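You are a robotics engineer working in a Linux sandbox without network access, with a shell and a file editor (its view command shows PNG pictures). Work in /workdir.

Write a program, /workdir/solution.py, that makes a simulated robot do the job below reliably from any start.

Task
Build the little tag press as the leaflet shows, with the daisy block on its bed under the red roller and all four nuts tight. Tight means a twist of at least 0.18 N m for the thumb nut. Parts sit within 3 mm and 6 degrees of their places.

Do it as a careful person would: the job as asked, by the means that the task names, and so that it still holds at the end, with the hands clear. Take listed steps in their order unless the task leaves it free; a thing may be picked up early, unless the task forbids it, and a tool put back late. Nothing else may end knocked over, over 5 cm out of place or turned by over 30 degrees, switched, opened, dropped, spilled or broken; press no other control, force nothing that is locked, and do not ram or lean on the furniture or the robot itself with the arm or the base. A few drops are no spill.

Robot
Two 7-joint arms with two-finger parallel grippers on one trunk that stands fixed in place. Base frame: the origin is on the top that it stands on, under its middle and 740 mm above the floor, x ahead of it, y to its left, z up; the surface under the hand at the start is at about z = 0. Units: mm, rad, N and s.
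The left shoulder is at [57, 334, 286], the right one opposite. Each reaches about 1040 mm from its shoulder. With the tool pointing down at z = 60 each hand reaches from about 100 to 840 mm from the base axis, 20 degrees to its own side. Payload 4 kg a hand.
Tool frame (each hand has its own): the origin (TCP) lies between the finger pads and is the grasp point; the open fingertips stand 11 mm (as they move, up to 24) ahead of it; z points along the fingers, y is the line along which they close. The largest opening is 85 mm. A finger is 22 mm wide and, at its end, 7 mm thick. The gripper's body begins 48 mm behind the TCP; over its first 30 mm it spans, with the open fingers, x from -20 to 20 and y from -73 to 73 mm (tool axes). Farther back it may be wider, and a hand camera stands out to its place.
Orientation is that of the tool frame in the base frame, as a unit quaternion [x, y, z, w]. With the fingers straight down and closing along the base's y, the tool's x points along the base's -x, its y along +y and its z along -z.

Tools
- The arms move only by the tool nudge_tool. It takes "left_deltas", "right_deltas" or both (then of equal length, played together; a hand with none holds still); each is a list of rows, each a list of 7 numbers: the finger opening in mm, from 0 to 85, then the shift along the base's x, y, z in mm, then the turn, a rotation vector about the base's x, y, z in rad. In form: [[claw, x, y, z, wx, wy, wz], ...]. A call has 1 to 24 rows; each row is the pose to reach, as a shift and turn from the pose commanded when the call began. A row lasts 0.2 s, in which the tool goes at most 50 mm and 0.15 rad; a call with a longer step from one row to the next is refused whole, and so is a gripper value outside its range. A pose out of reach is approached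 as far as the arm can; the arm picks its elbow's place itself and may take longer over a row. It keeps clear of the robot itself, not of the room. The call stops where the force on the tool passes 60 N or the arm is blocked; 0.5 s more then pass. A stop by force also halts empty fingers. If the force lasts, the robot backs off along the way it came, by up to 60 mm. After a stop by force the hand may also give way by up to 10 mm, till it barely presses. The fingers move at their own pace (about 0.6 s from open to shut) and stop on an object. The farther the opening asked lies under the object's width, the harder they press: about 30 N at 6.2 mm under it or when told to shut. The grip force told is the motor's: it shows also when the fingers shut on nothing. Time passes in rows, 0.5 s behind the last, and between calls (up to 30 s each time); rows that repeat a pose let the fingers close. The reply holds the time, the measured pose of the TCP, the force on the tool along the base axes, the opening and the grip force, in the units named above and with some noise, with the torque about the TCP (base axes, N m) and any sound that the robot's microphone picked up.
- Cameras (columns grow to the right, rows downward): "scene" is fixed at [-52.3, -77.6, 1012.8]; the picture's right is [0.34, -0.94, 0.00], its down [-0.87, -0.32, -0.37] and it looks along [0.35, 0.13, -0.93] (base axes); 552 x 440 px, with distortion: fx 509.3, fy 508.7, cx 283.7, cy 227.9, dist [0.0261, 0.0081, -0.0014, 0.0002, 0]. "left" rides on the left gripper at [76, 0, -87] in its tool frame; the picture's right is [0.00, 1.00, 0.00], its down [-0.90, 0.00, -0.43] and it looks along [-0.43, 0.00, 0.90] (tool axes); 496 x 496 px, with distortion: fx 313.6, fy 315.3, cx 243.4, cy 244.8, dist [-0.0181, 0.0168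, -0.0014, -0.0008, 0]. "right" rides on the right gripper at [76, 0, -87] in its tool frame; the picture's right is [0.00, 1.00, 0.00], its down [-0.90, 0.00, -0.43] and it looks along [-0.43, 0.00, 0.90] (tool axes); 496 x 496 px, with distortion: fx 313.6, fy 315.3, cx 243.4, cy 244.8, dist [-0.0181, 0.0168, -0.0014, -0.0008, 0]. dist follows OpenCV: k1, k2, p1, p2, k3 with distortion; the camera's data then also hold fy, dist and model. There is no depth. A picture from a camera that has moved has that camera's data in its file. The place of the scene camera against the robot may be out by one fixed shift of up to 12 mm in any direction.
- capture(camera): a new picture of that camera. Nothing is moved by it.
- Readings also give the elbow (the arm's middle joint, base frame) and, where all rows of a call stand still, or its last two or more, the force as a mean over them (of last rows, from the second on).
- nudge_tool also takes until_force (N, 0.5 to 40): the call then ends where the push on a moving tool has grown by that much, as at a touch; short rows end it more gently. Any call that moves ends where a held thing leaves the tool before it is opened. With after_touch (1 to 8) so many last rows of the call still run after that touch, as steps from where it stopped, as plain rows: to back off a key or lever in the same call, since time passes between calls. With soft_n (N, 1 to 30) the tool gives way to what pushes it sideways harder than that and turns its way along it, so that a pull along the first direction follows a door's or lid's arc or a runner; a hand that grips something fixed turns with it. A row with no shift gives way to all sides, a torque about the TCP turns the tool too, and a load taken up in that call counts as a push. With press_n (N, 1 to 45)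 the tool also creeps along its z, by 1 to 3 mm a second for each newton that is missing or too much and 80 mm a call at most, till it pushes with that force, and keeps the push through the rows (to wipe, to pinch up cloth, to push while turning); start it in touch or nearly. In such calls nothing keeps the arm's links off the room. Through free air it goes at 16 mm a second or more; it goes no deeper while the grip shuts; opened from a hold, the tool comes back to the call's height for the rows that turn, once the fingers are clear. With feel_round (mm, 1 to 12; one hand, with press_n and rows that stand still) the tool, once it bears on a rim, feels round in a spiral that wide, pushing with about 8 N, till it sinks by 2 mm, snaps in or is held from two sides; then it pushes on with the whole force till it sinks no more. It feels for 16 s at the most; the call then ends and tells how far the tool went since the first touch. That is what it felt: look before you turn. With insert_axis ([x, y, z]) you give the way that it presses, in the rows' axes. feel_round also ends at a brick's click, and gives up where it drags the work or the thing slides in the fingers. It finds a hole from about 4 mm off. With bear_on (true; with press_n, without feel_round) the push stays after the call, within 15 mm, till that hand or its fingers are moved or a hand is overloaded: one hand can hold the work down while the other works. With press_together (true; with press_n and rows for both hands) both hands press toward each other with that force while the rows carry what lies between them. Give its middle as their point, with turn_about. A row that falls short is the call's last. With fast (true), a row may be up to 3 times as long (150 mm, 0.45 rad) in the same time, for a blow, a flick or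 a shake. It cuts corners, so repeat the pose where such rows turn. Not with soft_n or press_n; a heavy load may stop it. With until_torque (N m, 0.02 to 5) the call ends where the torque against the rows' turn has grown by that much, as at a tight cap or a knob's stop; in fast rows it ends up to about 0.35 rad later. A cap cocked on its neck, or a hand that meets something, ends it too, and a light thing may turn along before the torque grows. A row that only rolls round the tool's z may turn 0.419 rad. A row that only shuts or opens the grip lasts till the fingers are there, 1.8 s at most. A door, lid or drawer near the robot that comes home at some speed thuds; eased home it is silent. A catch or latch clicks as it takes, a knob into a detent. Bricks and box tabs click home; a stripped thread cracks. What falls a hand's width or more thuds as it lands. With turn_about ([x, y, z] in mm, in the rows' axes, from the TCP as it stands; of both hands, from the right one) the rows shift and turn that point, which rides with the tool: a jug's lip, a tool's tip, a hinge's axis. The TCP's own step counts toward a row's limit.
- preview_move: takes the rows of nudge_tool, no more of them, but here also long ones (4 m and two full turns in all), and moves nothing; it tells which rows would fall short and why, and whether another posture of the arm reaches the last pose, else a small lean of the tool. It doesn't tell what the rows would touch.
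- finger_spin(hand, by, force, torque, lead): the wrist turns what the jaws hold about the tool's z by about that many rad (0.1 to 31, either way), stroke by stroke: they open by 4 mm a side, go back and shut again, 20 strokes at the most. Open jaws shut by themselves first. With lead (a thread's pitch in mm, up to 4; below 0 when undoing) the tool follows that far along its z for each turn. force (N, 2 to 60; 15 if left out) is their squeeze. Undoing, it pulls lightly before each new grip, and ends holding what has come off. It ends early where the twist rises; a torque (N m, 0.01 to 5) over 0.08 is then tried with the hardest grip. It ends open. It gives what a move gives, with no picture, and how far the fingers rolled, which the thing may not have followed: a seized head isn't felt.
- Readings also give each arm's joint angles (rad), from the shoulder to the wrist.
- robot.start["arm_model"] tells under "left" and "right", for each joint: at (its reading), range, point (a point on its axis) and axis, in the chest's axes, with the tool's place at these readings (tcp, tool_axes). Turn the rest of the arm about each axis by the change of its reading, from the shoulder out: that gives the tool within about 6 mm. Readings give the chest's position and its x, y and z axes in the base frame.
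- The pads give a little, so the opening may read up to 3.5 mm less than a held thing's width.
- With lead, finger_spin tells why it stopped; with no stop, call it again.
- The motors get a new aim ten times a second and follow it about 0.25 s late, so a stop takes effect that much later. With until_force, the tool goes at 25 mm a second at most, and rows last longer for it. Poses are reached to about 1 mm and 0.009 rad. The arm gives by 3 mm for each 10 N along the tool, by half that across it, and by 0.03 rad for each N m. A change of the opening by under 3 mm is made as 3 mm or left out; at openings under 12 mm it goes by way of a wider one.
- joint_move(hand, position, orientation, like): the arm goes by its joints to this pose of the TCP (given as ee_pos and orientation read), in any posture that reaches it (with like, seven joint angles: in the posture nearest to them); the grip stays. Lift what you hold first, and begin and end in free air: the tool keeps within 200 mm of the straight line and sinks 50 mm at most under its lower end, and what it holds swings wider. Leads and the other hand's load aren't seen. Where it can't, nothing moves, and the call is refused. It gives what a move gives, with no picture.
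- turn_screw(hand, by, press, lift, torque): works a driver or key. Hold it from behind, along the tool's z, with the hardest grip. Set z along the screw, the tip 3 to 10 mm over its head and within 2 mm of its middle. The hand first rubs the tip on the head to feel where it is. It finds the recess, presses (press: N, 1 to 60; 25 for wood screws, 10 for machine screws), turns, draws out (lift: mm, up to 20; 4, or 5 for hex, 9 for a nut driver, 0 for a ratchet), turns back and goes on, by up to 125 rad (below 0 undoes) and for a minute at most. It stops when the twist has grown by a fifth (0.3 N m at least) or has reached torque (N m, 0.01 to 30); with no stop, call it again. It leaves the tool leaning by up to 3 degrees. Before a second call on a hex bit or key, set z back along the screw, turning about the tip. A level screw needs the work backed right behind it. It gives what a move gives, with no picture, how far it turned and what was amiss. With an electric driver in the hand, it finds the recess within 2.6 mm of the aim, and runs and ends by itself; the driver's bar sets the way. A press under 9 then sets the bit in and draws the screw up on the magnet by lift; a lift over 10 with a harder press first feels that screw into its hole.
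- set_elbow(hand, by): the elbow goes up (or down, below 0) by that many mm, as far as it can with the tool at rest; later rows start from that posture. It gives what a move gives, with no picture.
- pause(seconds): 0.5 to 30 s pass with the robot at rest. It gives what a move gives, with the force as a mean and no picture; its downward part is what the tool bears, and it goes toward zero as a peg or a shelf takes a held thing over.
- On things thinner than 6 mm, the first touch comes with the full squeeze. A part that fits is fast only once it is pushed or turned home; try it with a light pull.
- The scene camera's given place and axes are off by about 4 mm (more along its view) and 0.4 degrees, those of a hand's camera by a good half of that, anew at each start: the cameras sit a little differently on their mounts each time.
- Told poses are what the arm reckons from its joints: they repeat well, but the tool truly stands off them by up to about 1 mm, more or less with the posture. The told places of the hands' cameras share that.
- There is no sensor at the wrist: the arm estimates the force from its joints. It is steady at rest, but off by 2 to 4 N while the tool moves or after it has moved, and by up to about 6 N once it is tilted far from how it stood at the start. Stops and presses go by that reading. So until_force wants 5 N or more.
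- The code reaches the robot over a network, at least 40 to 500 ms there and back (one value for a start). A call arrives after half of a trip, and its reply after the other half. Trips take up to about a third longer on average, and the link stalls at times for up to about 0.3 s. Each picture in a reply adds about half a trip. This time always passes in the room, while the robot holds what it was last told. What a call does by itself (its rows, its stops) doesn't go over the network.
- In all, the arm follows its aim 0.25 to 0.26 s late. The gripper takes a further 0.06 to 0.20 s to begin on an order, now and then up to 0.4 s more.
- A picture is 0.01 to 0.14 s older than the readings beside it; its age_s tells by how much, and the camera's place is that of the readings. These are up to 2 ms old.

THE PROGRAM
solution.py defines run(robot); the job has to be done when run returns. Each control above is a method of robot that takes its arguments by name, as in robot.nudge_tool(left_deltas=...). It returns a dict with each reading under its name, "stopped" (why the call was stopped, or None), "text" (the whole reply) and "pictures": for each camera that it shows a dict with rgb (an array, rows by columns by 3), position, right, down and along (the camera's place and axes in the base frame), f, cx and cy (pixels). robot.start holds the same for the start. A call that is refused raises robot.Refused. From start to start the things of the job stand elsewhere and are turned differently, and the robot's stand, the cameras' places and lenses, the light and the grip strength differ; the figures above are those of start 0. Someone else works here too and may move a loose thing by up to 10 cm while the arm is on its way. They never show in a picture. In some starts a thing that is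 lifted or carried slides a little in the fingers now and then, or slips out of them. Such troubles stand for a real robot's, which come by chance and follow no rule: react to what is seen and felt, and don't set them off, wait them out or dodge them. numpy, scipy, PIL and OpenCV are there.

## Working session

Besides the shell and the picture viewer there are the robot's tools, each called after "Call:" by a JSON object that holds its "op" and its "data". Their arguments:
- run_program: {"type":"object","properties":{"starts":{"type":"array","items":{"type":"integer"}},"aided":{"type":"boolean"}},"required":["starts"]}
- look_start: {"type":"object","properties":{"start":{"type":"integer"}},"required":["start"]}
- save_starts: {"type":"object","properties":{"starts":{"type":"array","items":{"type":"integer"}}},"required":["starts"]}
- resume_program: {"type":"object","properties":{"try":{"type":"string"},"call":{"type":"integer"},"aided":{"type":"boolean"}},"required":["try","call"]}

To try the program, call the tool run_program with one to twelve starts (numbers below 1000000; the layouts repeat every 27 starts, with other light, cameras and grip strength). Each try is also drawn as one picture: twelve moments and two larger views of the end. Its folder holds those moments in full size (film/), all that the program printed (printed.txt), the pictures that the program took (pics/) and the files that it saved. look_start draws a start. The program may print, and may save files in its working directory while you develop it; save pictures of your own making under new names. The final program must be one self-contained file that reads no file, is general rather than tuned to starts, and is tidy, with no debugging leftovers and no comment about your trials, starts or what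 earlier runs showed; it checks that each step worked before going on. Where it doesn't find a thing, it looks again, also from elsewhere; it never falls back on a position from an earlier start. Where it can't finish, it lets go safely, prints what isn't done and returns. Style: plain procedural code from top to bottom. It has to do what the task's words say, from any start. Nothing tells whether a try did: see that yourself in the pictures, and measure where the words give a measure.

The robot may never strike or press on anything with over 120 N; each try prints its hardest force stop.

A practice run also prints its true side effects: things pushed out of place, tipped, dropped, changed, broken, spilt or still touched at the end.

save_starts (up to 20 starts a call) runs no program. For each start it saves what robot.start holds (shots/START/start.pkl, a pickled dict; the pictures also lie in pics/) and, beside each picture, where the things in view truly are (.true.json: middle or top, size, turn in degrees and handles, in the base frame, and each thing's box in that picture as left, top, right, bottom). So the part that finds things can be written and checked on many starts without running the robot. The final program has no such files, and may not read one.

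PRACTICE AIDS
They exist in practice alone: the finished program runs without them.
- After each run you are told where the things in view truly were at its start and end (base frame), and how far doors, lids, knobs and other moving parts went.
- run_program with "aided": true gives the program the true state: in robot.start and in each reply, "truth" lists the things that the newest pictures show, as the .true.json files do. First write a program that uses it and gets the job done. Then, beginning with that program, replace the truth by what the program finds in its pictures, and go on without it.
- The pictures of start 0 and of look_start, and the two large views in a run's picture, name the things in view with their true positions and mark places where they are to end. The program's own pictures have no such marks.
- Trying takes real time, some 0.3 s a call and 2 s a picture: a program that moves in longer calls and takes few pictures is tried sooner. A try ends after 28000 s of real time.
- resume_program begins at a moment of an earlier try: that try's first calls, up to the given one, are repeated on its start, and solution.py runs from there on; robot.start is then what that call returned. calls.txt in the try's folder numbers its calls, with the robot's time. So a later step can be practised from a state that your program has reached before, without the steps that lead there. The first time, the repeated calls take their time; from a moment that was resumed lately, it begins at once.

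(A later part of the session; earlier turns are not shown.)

```bash
cd /workdir && export OMP_NUM_THREADS=1 OPENBLAS_NUM_THREADS=1; (python d14.py 22 >/dev/null; python pl.py q 1 2 3 4 5 6 7 8 9 10 11 > /tmp/a.txt 2>&1 & python pl.py q 12 13 14 15 16 17 18 19 21 22 24 25 > /tmp/b.txt 2>&1; wait); cat /tmp/a.txt /tmp/b.txt | sed 's/park [0-9]*:430//' | cut -c1-130
```

```text
1
   frame l [103. 476.] cost 44.0 tilt 55 gap 30 room 0.33 3s  to 29:253 relay 27:140[410. 560.]
   steel l [849. 268.] cost 49.4 tilt 45 gap 3 room 0.30 2s  to 24:253 relay 13:96[710. 380.]
   bed l [117. 204.] cost 59.0 tilt 35 gap 19 room 0.13 3s  to 22:215 relay 47:118[550. 560.]
   rubber NO PLAN [array([910., 300.])]
   nut r [270. 260.] cost 26.7 tilt 0 gap 30 room 0.99 12s  to 59:430[3s] relay 10:74[430. 180.]
   nut r [22. 99.] cost 26.7 tilt 0 gap 12 room 0.62 5s  to 48:430 relay 22:58[430. 180.]
2
   frame l [804.  97.] cost 56.9 tilt 45 gap 12 room 0.36 3s  to 40:253 relay 36:162[470. 580.]
   steel l [732. 267.] cost 9.9 tilt 0 gap 7 room 0.49 0s  to 30:253 carry 32:184
   bed l [210. 354.] cost 58.3 tilt 35 gap 30 room 0.29 2s  to 12:215 relay 28:162[670. 560.]
   daisy r [ 23. 244.] cost 49.7 tilt 20 gap 10 room 0.50 2s  to 60:430 relay 27:118[190.  20.]
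   bearing l [740. 445.] cost 11.0 tilt 0 gap 30 room 0.32 0s  to 27:215 carry 26:228
   rubber l [794. 239.] cost 52.8 tilt 20 gap 6 room 0.11 2s  to 34:215 relay 19:74[670. 560.]
   pressure r [108. 117.] cost 33.2 tilt 0 gap 26 room 0.69 2s  to 46:430 relay 19:74[450. 200.]
   bar r [104. 238.] cost 48.7 tilt 10 gap 12 room 0.50 2s  to 58:430 relay 15:52[190.  20.]
   nut l [217. 122.] cost 11.0 tilt 0 gap 30 room 0.07 0s  to 26:215 carry 20:191
3
   frame r [ 613. -258.] cost 40.0 tilt 10 gap 13 room 1.10 4s  to 28:430 relay 16:140[ 510. -440.]
   daisy l [ 172. -428.] cost 43.4 tilt 20 gap 15 room 0.59 2s  to 74:430 relay 23:96[ 390. -140.]
   rubber l [247. 399.] cost 46.2 tilt 35 gap 1 room 0.31 2s  to 21:215 relay 17:96[530. 360.]
   bar r [426.  51.] cost 46.0 tilt 10 gap 4 room 0.96 2s  to 7:215 relay 11:74[350. 240.]
   nut l [128. -35.] cost 37.9 tilt 20 gap 14 room 0.69 6s  to 12:215 relay 13:57[ 330. -180.]
4
   steel l [327. 442.] cost 13.4 tilt 0 gap 7 room 0.17 0s  to 15:430 carry 21:184
   daisy l [ 475. -160.] cost 34.0 tilt 0 gap 27 room 0.83 3s  to 17:215 relay 14:96[370.   0.]
   bar r [ 55. 217.] cost 39.8 tilt 10 gap 20 room 0.79 4s  to 26:215 relay 15:74[350. 240.]
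   bar l [170. -41.] cost 47.2 tilt 20 gap 19 room 0.85 3s  to 40:430 relay 11:52[370. -20.]
5
   frame l [ 226. -384.] cost 41.5 tilt 35 gap 30 room 0.69 3s  to 69:430 relay 35:140[410. 140.]
   steel l [365. 361.] cost 10.1 tilt 0 gap 7 room 0.22 0s  to 15:430 carry 24:184
   bearing r [140.  51.] cost 37.3 tilt 0 gap 11 room 0.49 4s  to 39:430 relay 21:162[410. 140.]
   rubber l [337. 425.] cost 9.8 tilt 0 gap 8 room 0.18 0s  to 15:430 carry 23:184
   nut l [122. -64.] cost 9.7 tilt 0 gap 1 room 0.51 0s  to 14:215 carry 11:191
6
   frame r [ -3. 121.] cost 25.8 tilt 0 gap 30 room 0.75 6s  to 23:253 relay 22:162[270. -60.]
   bed r [ 557. -213.] cost 57.2 tilt 10 gap 30 room 0.69 3s  to 25:430 relay 47:184[ -30. -180.]
   bearing r [ 648. -231.] cost 26.7 tilt 0 gap 25 room 1.02 3s  to 31:430 relay 25:118[290.  20.]
   rubber l [141.  57.] cost 9.5 tilt 0 gap 7 room 0.15 0s  to 16:215 carry NOWAY
   pressure r [124. 191.] cost 26.8 tilt 0 gap 25 room 0.82 3s  to 54:430 relay 21:74[ 370. -120.]
   bar r [ 449. -337.] cost 28.8 tilt 0 gap 10 room 0.48 2s  to 18:430 relay 16:74[310. -60.]
   nut r [ 688. -197.] cost 4.0 tilt 0 gap 30 room 0.83 1s [2s] to 35:430 carry 20:191
7
   steel l [308. 391.] cost 12.7 tilt 0 gap 7 room 0.06 0s  to 15:253 carry 19:184
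   daisy r [ 200. -454.] cost 46.5 tilt 20 gap 30 room 0.17 2s  to 38:215 relay 32:96[390. -60.]
   rubber l [285. 453.] cost 13.1 tilt 0 gap 8 room 0.07 0s  to 15:430 carry 22:184
   pressure r [320. 185.] cost 40.1 tilt 10 gap 7 room 0.83 4s  to 11:215 relay 11:74[250. 240.]
8
   steel l [288. 419.] cost 43.1 tilt 20 gap 5 room 0.37 3s  to 16:253 relay 36:118[390. -80.]
   rubber l [263. 481.] cost 13.5 tilt 0 gap 8 room 0.06 0s  to 15:430 carry 22:184
   bar r [174. 329.] cost 9.8 tilt 0 gap 2 room 0.57 0s  to 67:430 carry 13:189
   nut l [296. -38.] cost 37.9 tilt 20 gap 22 room 0.89 16s  to 11:215 relay 5:74[330. -80.]
   nut r [ 570. -143.] cost 39.4 tilt 20 gap 18 room 0.92 5s  to 30:430 relay 24:118[350. 240.]
9
   daisy r [740. -86.] cost 42.6 tilt 20 gap 15 room 0.39 2s  to 25:215 relay 25:96[ 310. -280.]
   pressure l [ 258. -355.] cost 37.2 tilt 10 gap 30 room 0.69 7s  to 67:430[2s] relay 13:74[ 250. -280.]
   pressure l [ 196. -146.] cost 38.0 tilt 10 gap 9 room 0.96 4s  to 13:215 relay 7:74[ 170. -200.]
10
   steel l [296. 429.] cost 12.7 tilt 0 gap 7 room 0.06 0s  to 19:253 carry 24:184
   bearing r [279. 345.] cost 33.4 tilt 10 gap 30 room 0.70 3s  to 14:215 relay 16:96[150.  80.]
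   rubber l [270. 493.] cost 12.2 tilt 0 gap 8 room 0.09 0s  to 15:430 carry 23:184
   pressure l [  74. -255.] cost 40.7 tilt 20 gap 8 room 0.76 2s  to 23:215 relay 21:74[430.   0.]
   nut l [110. -67.] cost 39.5 tilt 20 gap 21 room 0.91 7s  to 44:430 relay 24:140[350. 260.]
11
12
   bed r [ 228. -415.] cost 51.1 tilt 20 gap 30 room 0.18 3s  to 21:215 relay 40:140[270. 120.]
   bar r [ 574. -360.] cost 45.9 tilt 20 gap 18 room 1.08 5s  to 30:215 relay NOWAY[370.  80.]
   bar r [ 410. -119.] cost 46.1 tilt 10 gap 4 room 0.60 3s  to 15:215 relay 13:118[370.  80.]
   nut l [ 148. -291.] cost 39.4 tilt 20 gap 26 room 1.18 12s  to 61:430 relay 4:74[ 190. -280.]
   nut l [125. -43.] cost 39.2 tilt 10 gap 8 room 0.63 7s  to 11:215 relay 6:74[ 110. -120.]
13
   steel l [347. 367.] cost 10.8 tilt 0 gap 7 room 0.17 0s  to 24:430 carry 18:184
   pressure l [552. 324.] cost 37.6 tilt 10 gap 14 room 0.94 3s  to 22:430 relay 28:118[ 370. -140.]
   nut l [ 293. -382.] cost 37.4 tilt 10 gap 30 room 0.32 10s  to 21:215 relay 16:74[ 410. -100.]
   nut l [ 95. -63.] cost 38.0 tilt 20 gap 13 room 0.75 7s  to 14:215 relay 21:118[350. 240.]
14
   rubber l [323. 366.] cost 10.5 tilt 0 gap 8 room 0.09 0s  to 22:215 carry 25:184
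   nut l [ 309. -334.] cost 9.4 tilt 0 gap 30 room 0.17 0s  to 66:430 carry 17:206
15
   frame l [144. 394.] cost 44.0 tilt 55 gap 23 room 0.36 6s  to 17:430 relay 31:184[590. 380.]
   frame l [909. 202.] cost 49.0 tilt 45 gap 30 room 0.63 3s  to 24:253 relay 21:184[610. 380.]
   bearing r [234. 344.] cost 32.1 tilt 0 gap 15 room 0.26 3s  to 67:430[2s] relay 22:118[530.  60.]
   rubber l [756. 153.] cost 45.2 tilt 10 gap 8 room 0.18 2s  to 14:215 relay 14:96[690. 380.]
   pressure l [463.  46.] cost 37.9 tilt 20 gap 18 room 0.40 4s  to 10:215 relay 19:96[590. 360.]
   bar l [465. 315.] cost 44.7 tilt 10 gap 6 room 0.57 2s  to 11:215 relay 16:52[530. 380.]
   nut r [326. 293.] cost 1.9 tilt 0 gap 30 room 0.48 1s  to 62:430[2s] carry 11:191
   nut r [135. 313.] cost 43.2 tilt 20 gap 6 room 0.56 10s  to 17:215 relay 20:74[430.  40.]
   nut r [74. 45.] cost 43.5 tilt 20 gap 5 room 0.78 5s  to 24:215 relay 16:57[370.  40.]
16
   steel r [278. 349.] cost 42.9 tilt 10 gap 7 room 0.27 3s  to 13:253 relay 13:118[190. 240.]
   rubber l [277. 418.] cost 43.9 tilt 20 gap 6 room 0.32 2s  to 16:430 relay 54:184[2s][ 470. -300.]
   bar l [ 178. -389.] cost 41.1 tilt 10 gap 11 room 0.33 2s  to 23:215 relay 28:74[ 450. -260.]
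17
   frame r [112. 237.] cost 41.8 tilt 20 gap 18 room 0.66 4s  to 56:430 relay 14:140[170. 160.]
   pressure l [ 202. -436.] cost 37.6 tilt 20 gap 24 room 0.59 2s  to 17:215 relay 26:74[370.  20.]
18
   frame r [ 193. -451.] cost 42.0 tilt 35 gap 30 room 0.36 4s  to 15:430 relay 44:162[250. 100.]
   steel r [331. 313.] cost 9.0 tilt 0 gap 7 room 0.26 0s  to 15:253 carry 18:184
   nut l [ 247. -377.] cost 38.0 tilt 10 gap 30 room 0.49 4s  to 69:430 relay 11:58[ 330. -200.]
19
   steel r [279. 352.] cost 41.2 tilt 10 gap 7 room 0.49 2s  to 67:430 relay 18:118[ 90. 180.]
   bed l [ 268. -388.] cost 43.1 tilt 10 gap 30 room 0.32 2s  to 70:430 relay 20:96[  70. -160.]
   rubber l [247. 413.] cost 44.4 tilt 20 gap 6 room 0.24 2s  to 19:215 relay 15:74[510. 540.]
   pressure r [60. 65.] cost 38.9 tilt 20 gap 14 room 0.87 4s  to 45:430 relay 9:74[110. 140.]
21
   frame r [ 613. -470.] cost 26.6 tilt 0 gap 30 room 1.02 4s  to 21:430 relay 32:184[330. -40.]
   steel r [146. 130.] cost 12.8 tilt 0 gap 7 room 0.76 0s  to 47:430 carry 20:184
   daisy l [ 289. -370.] cost 37.6 tilt 10 gap 21 room 0.45 3s  to 68:430[2s] relay 22:184[  10. -200.]
   bearing r [302. 236.] cost 34.9 tilt 10 gap 17 room 0.84 4s  to 61:430 relay 21:162[310. -20.]
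   rubber r [ 95. 174.] cost 9.7 tilt 0 gap 8 room 0.90 0s [2s] to 53:430 carry 22:184
   bar r [ 643. -192.] cost 10.4 tilt 0 gap 1 room 1.08 0s [2s] to 33:430 carry 20:189
   bar NO PLAN [array([ 158., -257.])]
   nut l [ 414. -221.] cost 1.5 tilt 0 gap 21 room 0.71 2s  to 55:430[2s] carry 16:206
   nut r [ 556. -251.] cost 1.9 tilt 0 gap 30 room 0.88 1s [2s] to 26:430 carry 15:191
   nut r [ 323. -438.] cost 12.1 tilt 0 gap 30 room 0.15 0s  to 17:215 carry 15:191
22
   steel l [799. 397.] cost 42.9 tilt 20 gap 5 room 0.44 2s  to 16:253 relay 17:118[650. 560.]
   bed l [102. 533.] cost 49.0 tilt 10 gap 30 room 0.04 2s  to 28:215 relay 37:96[650. 560.]
   daisy r [220. 165.] cost 26.7 tilt 0 gap 30 room 0.95 2s  to 49:430 relay 20:96[310.  20.]
   rubber l [857. 361.] cost 48.6 tilt 45 gap 4 room 0.35 2s  to 18:215 relay 16:74[650. 560.]
   nut r [236. 255.] cost 26.6 tilt 0 gap 30 room 1.04 8s  to 58:430[2s] relay 12:74[450. 200.]
   nut r [ 69. 215.] cost 37.6 tilt 0 gap 6 room 0.13 4s  to 58:430 relay 34:58[450. 200.]
24
   daisy r [ 137. -602.] cost 10.7 tilt 0 gap 30 room 0.14 0s  to 24:215 carry 26:184
   bearing r [ 255. -528.] cost 12.7 tilt 0 gap 30 room 0.15 0s  to 19:215 carry 21:214
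   bar l [ 261. -383.] cost 40.3 tilt 10 gap 30 room 0.35 2s  to 19:215 relay 21:96[410. -20.]
   nut l [ 189. -413.] cost 39.4 tilt 20 gap 12 room 0.82 4s  to 72:430 relay NOWAY[ 110. -200.]
25
   frame l [ 98. -29.] cost 42.9 tilt 0 gap 18 room 0.51 4s  to 39:430 relay NOWAY[  10. -160.]
   bar l [ 237. -417.] cost 45.7 tilt 20 gap 16 room 0.73 1s  to 14:215 relay 16:74[ 430. -180.]
   nut l [ 272. -360.] cost 37.7 tilt 10 gap 30 room 0.59 5s  to 67:430[2s] relay 12:58[ 430. -200.]
```

```bash
cd /workdir; ls; ls src; wc -l src/*.py
```

```text
col.pkl
col.py
d10.py
d11.py
d12.py
d13.py
d14.py
d15.py
d16.py
d2.py
d3.py
d4.py
d5.py
d6.py
d7.py
d8.py
d9.py
dims.py
ds.py
eng0.py
ex1.py
ex2.py
ex3.py
ex4.py
gm.py
lib0.py
log.txt
meas.py
ov.py
pics
pl.py
plotlay.py
runs
shots
solution.py
src
start0
v
vis0.py
a_head.py
b_shapes.py
c_camera.py
d_find.py
e_arm.py
f_room.py
g_grips.py
   75 src/a_head.py
  145 src/b_shapes.py
  199 src/c_camera.py
  189 src/d_find.py
  114 src/e_arm.py
  169 src/f_room.py
  207 src/g_grips.py
 1098 total
```

```bash
cd /workdir; cat src/a_head.py src/b_shapes.py src/c_camera.py
```

```text
"""Builds the tag press step by step, as its leaflet shows.

Every part is a small solid model. The hand cameras find the parts by colour and then measure them by
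fitting the models' edges to the picture: on the table, in the fingers and on the press.
Poses are 4 x 4 matrices in the base frame, in mm and rad.
"""
import functools
import heapq
import itertools

import cv2
import numpy as np
from scipy.sparse import csr_matrix
from scipy.sparse.csgraph import dijkstra
from scipy.spatial import cKDTree
from scipy.spatial.transform import Rotation

PI = np.pi
BOTH = (-1, 1)
HANDS = ("left", "right")
UP = np.array([0.0, 0.0, 1.0])

state = {}


# ---------------------------------------------------------------- poses

def pose(shift=(0, 0, 0), turn=(0, 0, 0)):
    result = np.eye(4)
    result[:3, :3] = cv2.Rodrigues(np.array(turn, float))[0]
    result[:3, 3] = shift
    return result


def flat(x, y, yaw=0.0, z=0.0):
    return pose((x, y, z), (0, 0, yaw))


def inverse(frame):
    return np.linalg.inv(frame)


def apply(frame, points):
    return np.asarray(points) @ frame[:3, :3].T + frame[:3, 3]


def raised(frame, height):
    return pose((0, 0, height)) @ frame


def yaw_of(frame):
    return np.arctan2(frame[1, 0], frame[0, 0])


def turn_between(start, end):
    return Rotation.from_matrix(end[:3, :3] @ start[:3, :3].T).as_rotvec()


def distance(one, other):
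    return np.linalg.norm(one[:3, 3] - other[:3, 3])


def unit(vectors):
    return vectors / (np.linalg.norm(vectors, axis=-1, keepdims=True) + 1e-12)


def wrap(angle):
    return (angle + PI) % (2 * PI) - PI


def pointing_down(x, y, z, yaw):
    """A tool pose with the fingers straight down; the camera looks toward the direction yaw."""
    return flat(x, y, yaw, z) @ pose(turn=(0, PI, 0))


# ---------------------------------------------------------------- solid models
# A piece is (convex solids, edge samples). A solid is (planes, corners). An edge sample is a row of: point,
# tangent, the normals of the two faces that meet there, and a radius if it stands for the outline of a rod.

def lifted(points, axis, height):
    return np.insert(np.atleast_2d(points).astype(float), axis, height, axis=1)


def edge(start, end, normal, other_normal, gap, radius=0.0):
    start, end = np.ravel(start), np.ravel(end)
    count = max(1, round(np.linalg.norm(end - start) / gap))
    rest = [*unit(end - start), *normal, *other_normal, radius]
    return [[*(start + (k + 0.5) / count * (end - start)), *rest] for k in range(count)]


def prism(corners, axis, span, gap=2.0):
    corners = np.array(corners, float)
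    sides = unit(np.roll(corners, -1, 0) - corners)[:, ::-1] * (1, -1)
    sides *= np.sign(((corners - corners.mean(0)) * sides).sum(1))[:, None]
    normals, cap = lifted(sides, axis, 0), np.eye(3)[axis]
    low, high = lifted(corners, axis, min(span)), lifted(corners, axis, max(span))
    planes = np.vstack([np.c_[normals, (sides * corners).sum(1)], [*cap, max(span)], [*-cap, -min(span)]])
    samples = []
    for k in range(len(corners)):
        samples += edge(high[k - 1], high[k], normals[k - 1], cap, gap)
        samples += edge(low[k - 1], low[k], normals[k - 1], -cap, gap)
        samples += edge(low[k], high[k], normals[k], normals[k - 1], gap)
    return [(planes, np.vstack([low, high]))], samples


def box(xs, ys, zs, gap=2.0):
    return prism([(xs[0], ys[0]), (xs[1], ys[0]), (xs[1], ys[1]), (xs[0], ys[1])], 2, zs, gap)


def circle(count):
    angles = np.arange(count) * 2 * PI / count
    return np.c_[np.cos(angles), np.sin(angles)]


def ring(middle, radius, axis, height, facing=1, rim=False):
    """A circle on a face: the mouth of a hole, or the rim of a rod."""
    spokes = circle(max(12, round(3.5 * radius)))
    cap = np.eye(3)[axis] * facing
    rows = zip(lifted(middle + radius * spokes, axis, height), lifted(spokes[:, ::-1] * (-1, 1), axis, 0),
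               lifted(spokes, axis, 0))
    return [], [[*point, *tangent, *(spoke if rim else cap), *cap, 0] for point, tangent, spoke in rows]


def rod(middle, radius, axis, span, gap=2.0, rims=True):
    solids, _ = prism(middle + radius * circle(12), axis, span, 1e3)
    low, high = sorted(span)
    samples = []
    for side, height in zip(BOTH, (low, high)):
        samples += edge(lifted(middle, axis, low), lifted(middle, axis, high), [0] * 3, [0] * 3, gap, side * radius)
        samples += ring(middle, radius, axis, height, side, True)[1] if rims else []
    return solids, samples


def surface(solids, gap):
    """Points spread over the faces of these solids."""
    points = []
    for _, corners in solids:
        low, high = np.split(corners, 2)
        outline = np.vstack([np.linspace(start, end, int(np.linalg.norm(end - start) / gap) + 1, endpoint=False)
                             for start, end in zip(low, np.roll(low, -1, 0))])
        centre, rise = low.mean(0), high[0] - low[0]
        points += [outline + part * rise for part in np.linspace(0, 1, int(np.linalg.norm(rise) / gap) + 2)]
        for part in np.arange(1, 0, -gap / np.linalg.norm(outline - centre, axis=1).max())[1:]:
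            points += [centre + part * (outline - centre), centre + part * (outline - centre) + rise]
    points = np.vstack(points)
    return points[np.unique(np.round(points / (0.7 * gap)), axis=0, return_index=True)[1]]


def model(pieces, gap=6.0):
    """Joins pieces, leaving out the edges that lie inside or flush with another piece."""
    solids = [solid for piece in pieces for solid in piece[0]]
    edges = np.array([row for piece in pieces for row in piece[1]])
    points, first, second = edges[:, :3], edges[:, 6:9], edges[:, 9:12]
    cosine = (first * second).sum(1, keepdims=True)
    covered = np.zeros(len(edges), bool)
    for one, other in ((first, second), (second, first)):
        probes = points + 0.1 * one - 0.1 * (other - cosine * one)
        for planes, _ in solids:
            covered |= np.all(probes @ planes[:, :3].T < planes[:, 3] - 1e-6, axis=1)
    corners = np.vstack([corners for _, corners in solids])
    middle = (corners.min(0) + corners.max(0)) / 2
    return {"solids": solids, "edges": edges[~covered], "corners": corners, "middle": middle,
            "half": corners.max(0) - middle, "radius": np.linalg.norm(corners - middle, axis=1).max(),
            "cloud": surface(solids, gap)}


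def guide_block(height, web):
    """A block whose flanges slide over a side frame; web is what the axle's notch leaves of its middle."""
    pieces = [box((-5.5, 5.5), (-11, 11), web)]
    for a in BOTH:
        pieces.append(box((a * 5.5, a * 10.5), (-11, 11), (0, height)))
        pieces += [box((a * 10.5, a * 15), (b * 8.7, b * 11), (0, height)) for b in BOTH]
    return model(pieces)


def make_models():
    """Each part has its origin under its middle as it stands upright; the rollers' origin is on their axis."""
    base = [box((-99.7, 99.7), (-69.7, 69.7), (0, 16), 4)]
    frame = [box((-5.6, 5.6), (-8, 8), (0, 15))]
    bar = [box((-37, 37), (-8, 8), (0, 10))]
    bed = [box((-80, 80), (-28, 28), (0, 10), 3)]
    rubber = [rod((0, 0), 16, 0, (-37.5, 37.5)), rod((0, 0), 5, 0, (-64, 64), 3, False)]
    for a in BOTH:
        base.append(box((a * 56.4, a * 67.7), (-30.6, 30.6), (16, 52), 3))
        for b in BOTH:
            base += [box((a * 56.4, a * 67.7), (b * 30.6, b * 34), (16, 58), 3),
                     rod((a * STUD[0], b * STUD[1]), 2.9, 2, (16, 136.5), 3, False),
                     ring((a * STUD[0], b * STUD[1]), 2, 2, STUD_TOP)]
        frame += [prism([(a * 37, 0), (a * 37, 100), (a * 12.8, 100), (a * 11.2, 97), (a * 11.2, 0)], 1, (-8, 8)),
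                  prism([(a * 11.2, 0), (a * 11.2, 30), (a * 7.8, 30), (a * 5.6, 27.8), (a * 5.6, 0)], 1, (-8, 8)),
                  box((-19.5, 19.5), (a * 8, a * 14), (0, 3.5)), ring((a * STUD[0], 0), 3.65, 2, 100)]
        bar += [ring((a * STUD[0], 0), 3.8, 2, 10), ring((a * STUD[0], 0), 3.8, 2, 0, -1)]
        bed += [box((a * 25.8, a * 28.5), (-22.4, 22.4), (10, 14)), box((-25.8, 25.8), (a * 19.9, a * 22.4), (10, 14))]
        rubber.append(rod((0, 0), 14, 0, (a * 64, a * 80)))
    petal = np.array([(4, 0), (7.4, 3.5), (11.8, 3.5), (15.4, 0), (11.8, -3.5), (7.4, -3.5)])
    petals = [prism(petal @ [[c, s], [-s, c]], 2, (15, 17.5), 4) for c, s in circle(6)]
    return {
        "base": model(base, 9), "frame": model(frame), "bar": model(bar), "bed": model(bed), "rubber": model(rubber),
        "steel": model([rod((0, 0), 14.7, 0, (-36.5, 36.5)), rod((0, 0), 7.5, 0, (-40, 40)),
                        rod((0, 0), 4.8, 0, (-58, 58), 1.5)]),
        "daisy": model([box((-25, 25), (-19, 19), (0, 15))] + petals),
        "bearing": guide_block(50.5, (0, 44.5)),
        "pressure": guide_block(18.7, (4, 18.7)),
        "nut": model([rod((0, 0), 12.85, 2, (5, 15)), rod((0, 0), 8, 2, (0, 5)),
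                      ring((0, 0), 3.1, 2, 15), ring((0, 0), 3.1, 2, 0, -1)]),
        "rest": model([box((-35, 35), (-60, 60), (0, 8), 4)], 9),
        "leaflet": model([prism([(0, 2), (2.5, 0), (152.5, 261), (150, 263)], 1, (-210, 210), 8)], 16),
        "easels": model([prism([(10, 0), (150, 245), (200, 0)], 1, (-210, 210), 1e3),
                         prism([(225, 0), (255, 275), (300, 275), (460, 0)], 1, (-340, 340), 1e3)], 25),
        "stand": model([rod((0, 0), 50, 2, (0, 90), 1e3), box((-110, 80), (-28, 28), (90, 115), 1e3),
                        prism([(-25, 115), (22, 115), (-160, 800), (-207, 800)], 1, (-22, 22), 1e3),
                        *(rod((60, a * 330), 49, 2, (0, 335), 1e3) for a in BOTH)], 16),
    }


STUD = (27.0, 50.0)
STUD_TOP = 138.0
MODELS = make_models()


# ---------------------------------------------------------------- cameras and edge fitting

MOUNT = np.array([[0, -0.90264, -0.43040, 75.8], [1, 0, 0, 0], [0, -0.43040, 0.90264, -86.3], [0, 0, 0, 1]])
PAD_EDGES = [((11, 49.5, -23), (11, 49.5, 3), 12), ((11, 44.4, -23), (11, 44.4, 3), 12),
             ((9.5, 45, 10.6), (9.5, 48, 10.6), 8), ((11, 45, -25.7), (11, 48.3, -25.7), 6),
             ((-4, 42.5, 11.05), (4, 42.5, 11.05), 10), ((-10.25, 42.5, -10), (-10.25, 42.5, 2), 10)]


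def fingertip(opening):
    """How far the fingertips stand ahead of the TCP."""
    return np.interp(opening, (0, 16, 30, 45, 56, 66, 74, 85), (24, 23.8, 23, 21.3, 19.3, 17, 14.7, 11))


def finger_solids(opening):
    """The fingers as they hide things from their hand's camera, in the tool frame."""
    inner, tip = opening / 2, fingertip(opening)
    pieces = [box((-30, 30), (-40, 40), (-70, -46), 1e3)]
    for a in BOTH:
        pieces += [box((-12, 12), (a * (inner - 0.4), a * (inner + 9)), (tip - 39, tip + 0.8), 1e3),
                   box((-9, 9), (a * (inner + 7), a * (inner + 16)), (tip - 39, tip - 4), 1e3),
                   box((-20, 20), (a * (inner * 0.6), a * 75), (-70, tip - 41), 1e3)]
    return {"solids": [piece[0][0] for piece in pieces]}


def make_view(picture, camera):
    return {"rgb": picture["rgb"], "camera": camera, "focal": np.array([picture["f"], picture["fy"]]),
            "centre": np.array([picture["cx"], picture["cy"]]), "dist": np.array(picture["dist"], float),
            "image": cv2.GaussianBlur(picture["rgb"].astype(np.float32), (0, 0), 0.7), "blockers": []}


def hand_view(picture, position, opening, mount):
    tool = np.eye(4)
    axes = np.column_stack([picture["right"], picture["down"], picture["along"]]) @ MOUNT[:3, :3].T
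    tool[:3, :3], tool[:3, 3] = Rotation.from_matrix(axes).as_matrix(), position
    view = make_view(picture, tool @ mount)
    view.update(tool=tool, opening=opening, blockers=[(finger_solids(opening), tool)])
    return view


def project(view, points):
    local = (np.asarray(points) - view["camera"][:3, 3]) @ view["camera"][:3, :3]
    depth = np.maximum(local[..., 2], 1.0)
    x, y = local[..., 0] / depth, local[..., 1] / depth
    k1, k2, p1, p2 = view["dist"][:4]
    square = np.minimum(x * x + y * y, 4.0)
    gain = 1 + k1 * square + k2 * square ** 2
    bent = np.stack([x * gain + 2 * p1 * x * y + p2 * (square + 2 * x * x),
                     y * gain + 2 * p2 * x * y + p1 * (square + 2 * y * y)], -1)
    return bent * view["focal"] + view["centre"]


def on_level(view, pixels, height):
    """Where the rays through these pixels meet the level plane at that height."""
    matrix = np.array([[view["focal"][0], 0, view["centre"][0]], [0, view["focal"][1], view["centre"][1]], [0, 0, 1]])
    straight = cv2.undistortPoints(np.reshape(pixels, (-1, 1, 2)).astype(float), matrix, view["dist"])[:, 0]
    rays = np.c_[straight, np.ones(len(straight))] @ view["camera"][:3, :3].T
    eye = view["camera"][:3, 3]
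    return eye + rays * ((height - eye[2]) / np.minimum(rays[:, 2:], -0.02))


def in_picture(view, pixels, border=3):
    return np.all((pixels >= border) & (pixels < np.array(view["rgb"].shape[1::-1]) - border), axis=-1)


def sample(image, pixels):
    pixels = np.asarray(pixels, np.float32)
    return cv2.remap(image, pixels[..., 0], pixels[..., 1], cv2.INTER_CUBIC, borderMode=cv2.BORDER_REPLICATE)


def hidden(points, eye, things):
    """Which points are hidden from the eye by these (model, pose) pairs."""
    result = np.zeros(len(points), bool)
    for shape, frame in things:
        back = inverse(frame)
        local, local_eye = apply(back, points), apply(back, eye)
        for planes, _ in shape["solids"]:
            at_point = planes[:, 3:] - 0.12 - planes[:, :3] @ local.T
            at_eye = (planes[:, 3] - 0.12 - planes[:, :3] @ local_eye)[:, None]
            rate = at_point - at_eye
            along = at_point / np.where(np.abs(rate) < 1e-9, 1e-9, rate)
            result |= np.where(rate < 0, along, 0).max(0).clip(0) < np.where(rate >= 0, along, 1).min(0).clip(None, 1)
    return result


def silhouette(view, things):
    """A mask of the pixels that these (model, pose) pairs cover."""
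    mask = np.zeros(view["rgb"].shape[:2], np.uint8)
    for shape, frame in things:
        for _, corners in shape["solids"]:
            pixels = np.clip(project(view, apply(frame, corners)), -2000, 2500)
            cv2.fillConvexPoly(mask, cv2.convexHull(np.round(pixels * 4).astype(np.int32)), 1, shift=2)
    return mask


def edge_points(edges, frame, eye):
    """The edge samples in the base frame, a rod's outline set to where the eye sees it."""
    points, tangents, radius = apply(frame, edges[:, :3]), edges[:, 3:6] @ frame[:3, :3].T, edges[:, 12:]
    toward = eye - points
    toward -= tangents * (toward * tangents).sum(1, keepdims=True)
    sine = radius / np.maximum(np.linalg.norm(toward, axis=1, keepdims=True), 20)
    toward = unit(toward)
    return points + radius * (np.sqrt(1 - sine ** 2) * np.cross(tangents, toward) + sine * toward), tangents


def edge_pixels(view, points, tangents):
    """Pixels, edge normals in the picture, and pixels per mm along the edge."""
    pixels = project(view, points)
    run = project(view, points + 0.1 * tangents) - pixels
    return pixels, unit(run)[:, ::-1] * (-1, 1), np.linalg.norm(run, axis=1) * 10


def visible_edges(view, shape, frame, others=(), most=None):
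    edges = shape["edges"]
    if most and len(edges) > most:
        edges = edges[np.linspace(0, len(edges) - 1, most).astype(int)]
    eye = view["camera"][:3, 3]
    points, tangents = edge_points(edges, frame, eye)
    pixels, _, stretch = edge_pixels(view, points, tangents)
    scale = view["focal"][0] / np.linalg.norm(points - eye, axis=1)
    keep = in_picture(view, pixels) & (stretch > 0.2 * scale)
    keep[keep] = ~hidden(points[keep], eye, [(shape, frame), *others, *view["blockers"]])
    return edges[keep]


def nearest_edge(view, pixels, normals, reach):
    """For each sample: how far along its normal the picture has an edge, and how strong that is."""
    steps = np.arange(-reach - 1.5, reach + 1.51, 0.5)
    line = pixels[:, None] + steps[None, :, None] * normals[:, None]
    sideways = (normals[:, ::-1] * (-1, 1))[:, None]
    profile = sum(sample(view["image"], line + k * sideways) for k in (-1, 0, 1)) / 3
    slope = np.linalg.norm(profile[:, 2:] - profile[:, :-2], axis=2)
    before, here, after, steps = slope[:, :-2], slope[:, 1:-1], slope[:, 2:], steps[2:-2]
    peaks = (here >= before) & (here > after) & (here > 2.5)
    merit = np.where(peaks, np.sqrt(here) * np.exp(-0.5 * (steps / reach) ** 2), 0)
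    best = (np.arange(len(pixels)), merit.argmax(1))
    offset = steps[best[1]] + 0.25 * (before - after)[best] / np.minimum((before - 2 * here + after)[best], -1e-6)
    return np.where(peaks[best], offset, reach), np.where(peaks[best], here[best], 0)


def crowded(pixels, normals):
    """Which samples have a second edge running so close by that the two blur into one."""
    one, other = cKDTree(pixels).query_pairs(4, output_type="ndarray").T
    apart = np.abs(((pixels[one] - pixels[other]) * normals[one]).sum(1))
    close = (np.abs((normals[one] * normals[other]).sum(1)) > 0.9) & (apart > 0.7) & (apart < 2.6)
    result = np.zeros(len(pixels), bool)
    result[one[close]] = result[other[close]] = True
    return result


def fit(view, things, spread, axes=None, others=(), reaches=(6, 4, 3, 2, 2, 1.5)):
    """Moves (model, pose) pairs as one body till their edges lie on the picture's.

    spread is how far they may be off along and about the axes. Returns the motion, the share of the
    visible edge samples that were found, and the number of those samples.
    """
    axes = pose(things[0][1][:3, 3]) if axes is None else axes
    eye, along = view["camera"][:3, 3], view["camera"][:3, 2]
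    change, motion, weights = np.zeros(6), np.eye(4), 1 / np.array(spread, float) ** 2
    for step, reach in enumerate(reaches):
        moved = [(shape, motion @ frame) for shape, frame in things]
        if step in (0, 3):
            seen = [visible_edges(view, *thing, [*moved[:k], *moved[k + 1:], *others]) for k, thing in enumerate(moved)]
        found = [edge_points(edges, frame, eye) for edges, (_, frame) in zip(seen, moved)]
        points, tangents = (np.vstack(column) for column in zip(*found))
        if len(points) < 12:
            return motion, 0.0, len(points)
        pixels, normals, _ = edge_pixels(view, points, tangents)
        offset, strength = nearest_edge(view, pixels, normals, reach)
        trust = np.minimum(strength / 15, 1) ** 2 / (1 + (offset / (0.3 * reach)) ** 2)
        if reach <= 3:
            trust[crowded(pixels, normals)] *= 0.15
        depth = ((points - eye) @ along)[:, None]
        across = normals @ view["camera"][:3, :2].T
        slope = view["focal"][0] / depth * (across - along * ((points - eye) * across).sum(1, keepdims=True) / depth)
        rows = np.c_[slope @ axes[:3, :3], np.cross(points - axes[:3, 3], slope) @ axes[:3, :3]]
        change += np.linalg.solve(rows.T @ (rows * trust[:, None]) + np.diag(weights),
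                                  rows.T @ (trust * offset) - weights * change)
        motion = axes @ pose(change[:3], change[3:]) @ inverse(axes)
    return motion, float(np.mean((np.abs(offset) < 0.9) & (strength > 4))), len(points)


def calibrate(picture):
    """The camera's true place on its hand, from where it sees the open fingers' pads, and how well they fit."""
    rows = [row for a in BOTH for start, end, count in PAD_EDGES
            for row in edge(np.multiply(start, (1, a, 1)), np.multiply(end, (1, a, 1)), UP, UP,
                            np.linalg.norm(np.subtract(end, start)) / count)]
    pads = {"solids": [], "edges": np.array(rows)}
    view = make_view(picture, MOUNT)
    points = pads["edges"][:, :3]
    _, normals, _ = edge_pixels(view, points, pads["edges"][:, 3:6])
    across = np.arange(-4.5, 4.6, 0.4)
    shifts = np.array(list(itertools.product(across, across, np.arange(-9, 9.1, 1.0)))) @ MOUNT[:3, :3].T
    pixels = project(view, points + shifts[:, None])
    contrast = np.linalg.norm(sample(view["image"], pixels + normals) - sample(view["image"], pixels - normals), axis=2)
    rough = pose(shifts[np.sqrt(contrast).mean(1).argmax()])
    motion, share, _ = fit(view, [(pads, rough)], (5, 5, 5, 1e-4, 1e-4, 0.003), pose(), reaches=(2.5, 2, 2, 1.5, 1.5))
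    return inverse(motion @ rough) @ MOUNT, share
```

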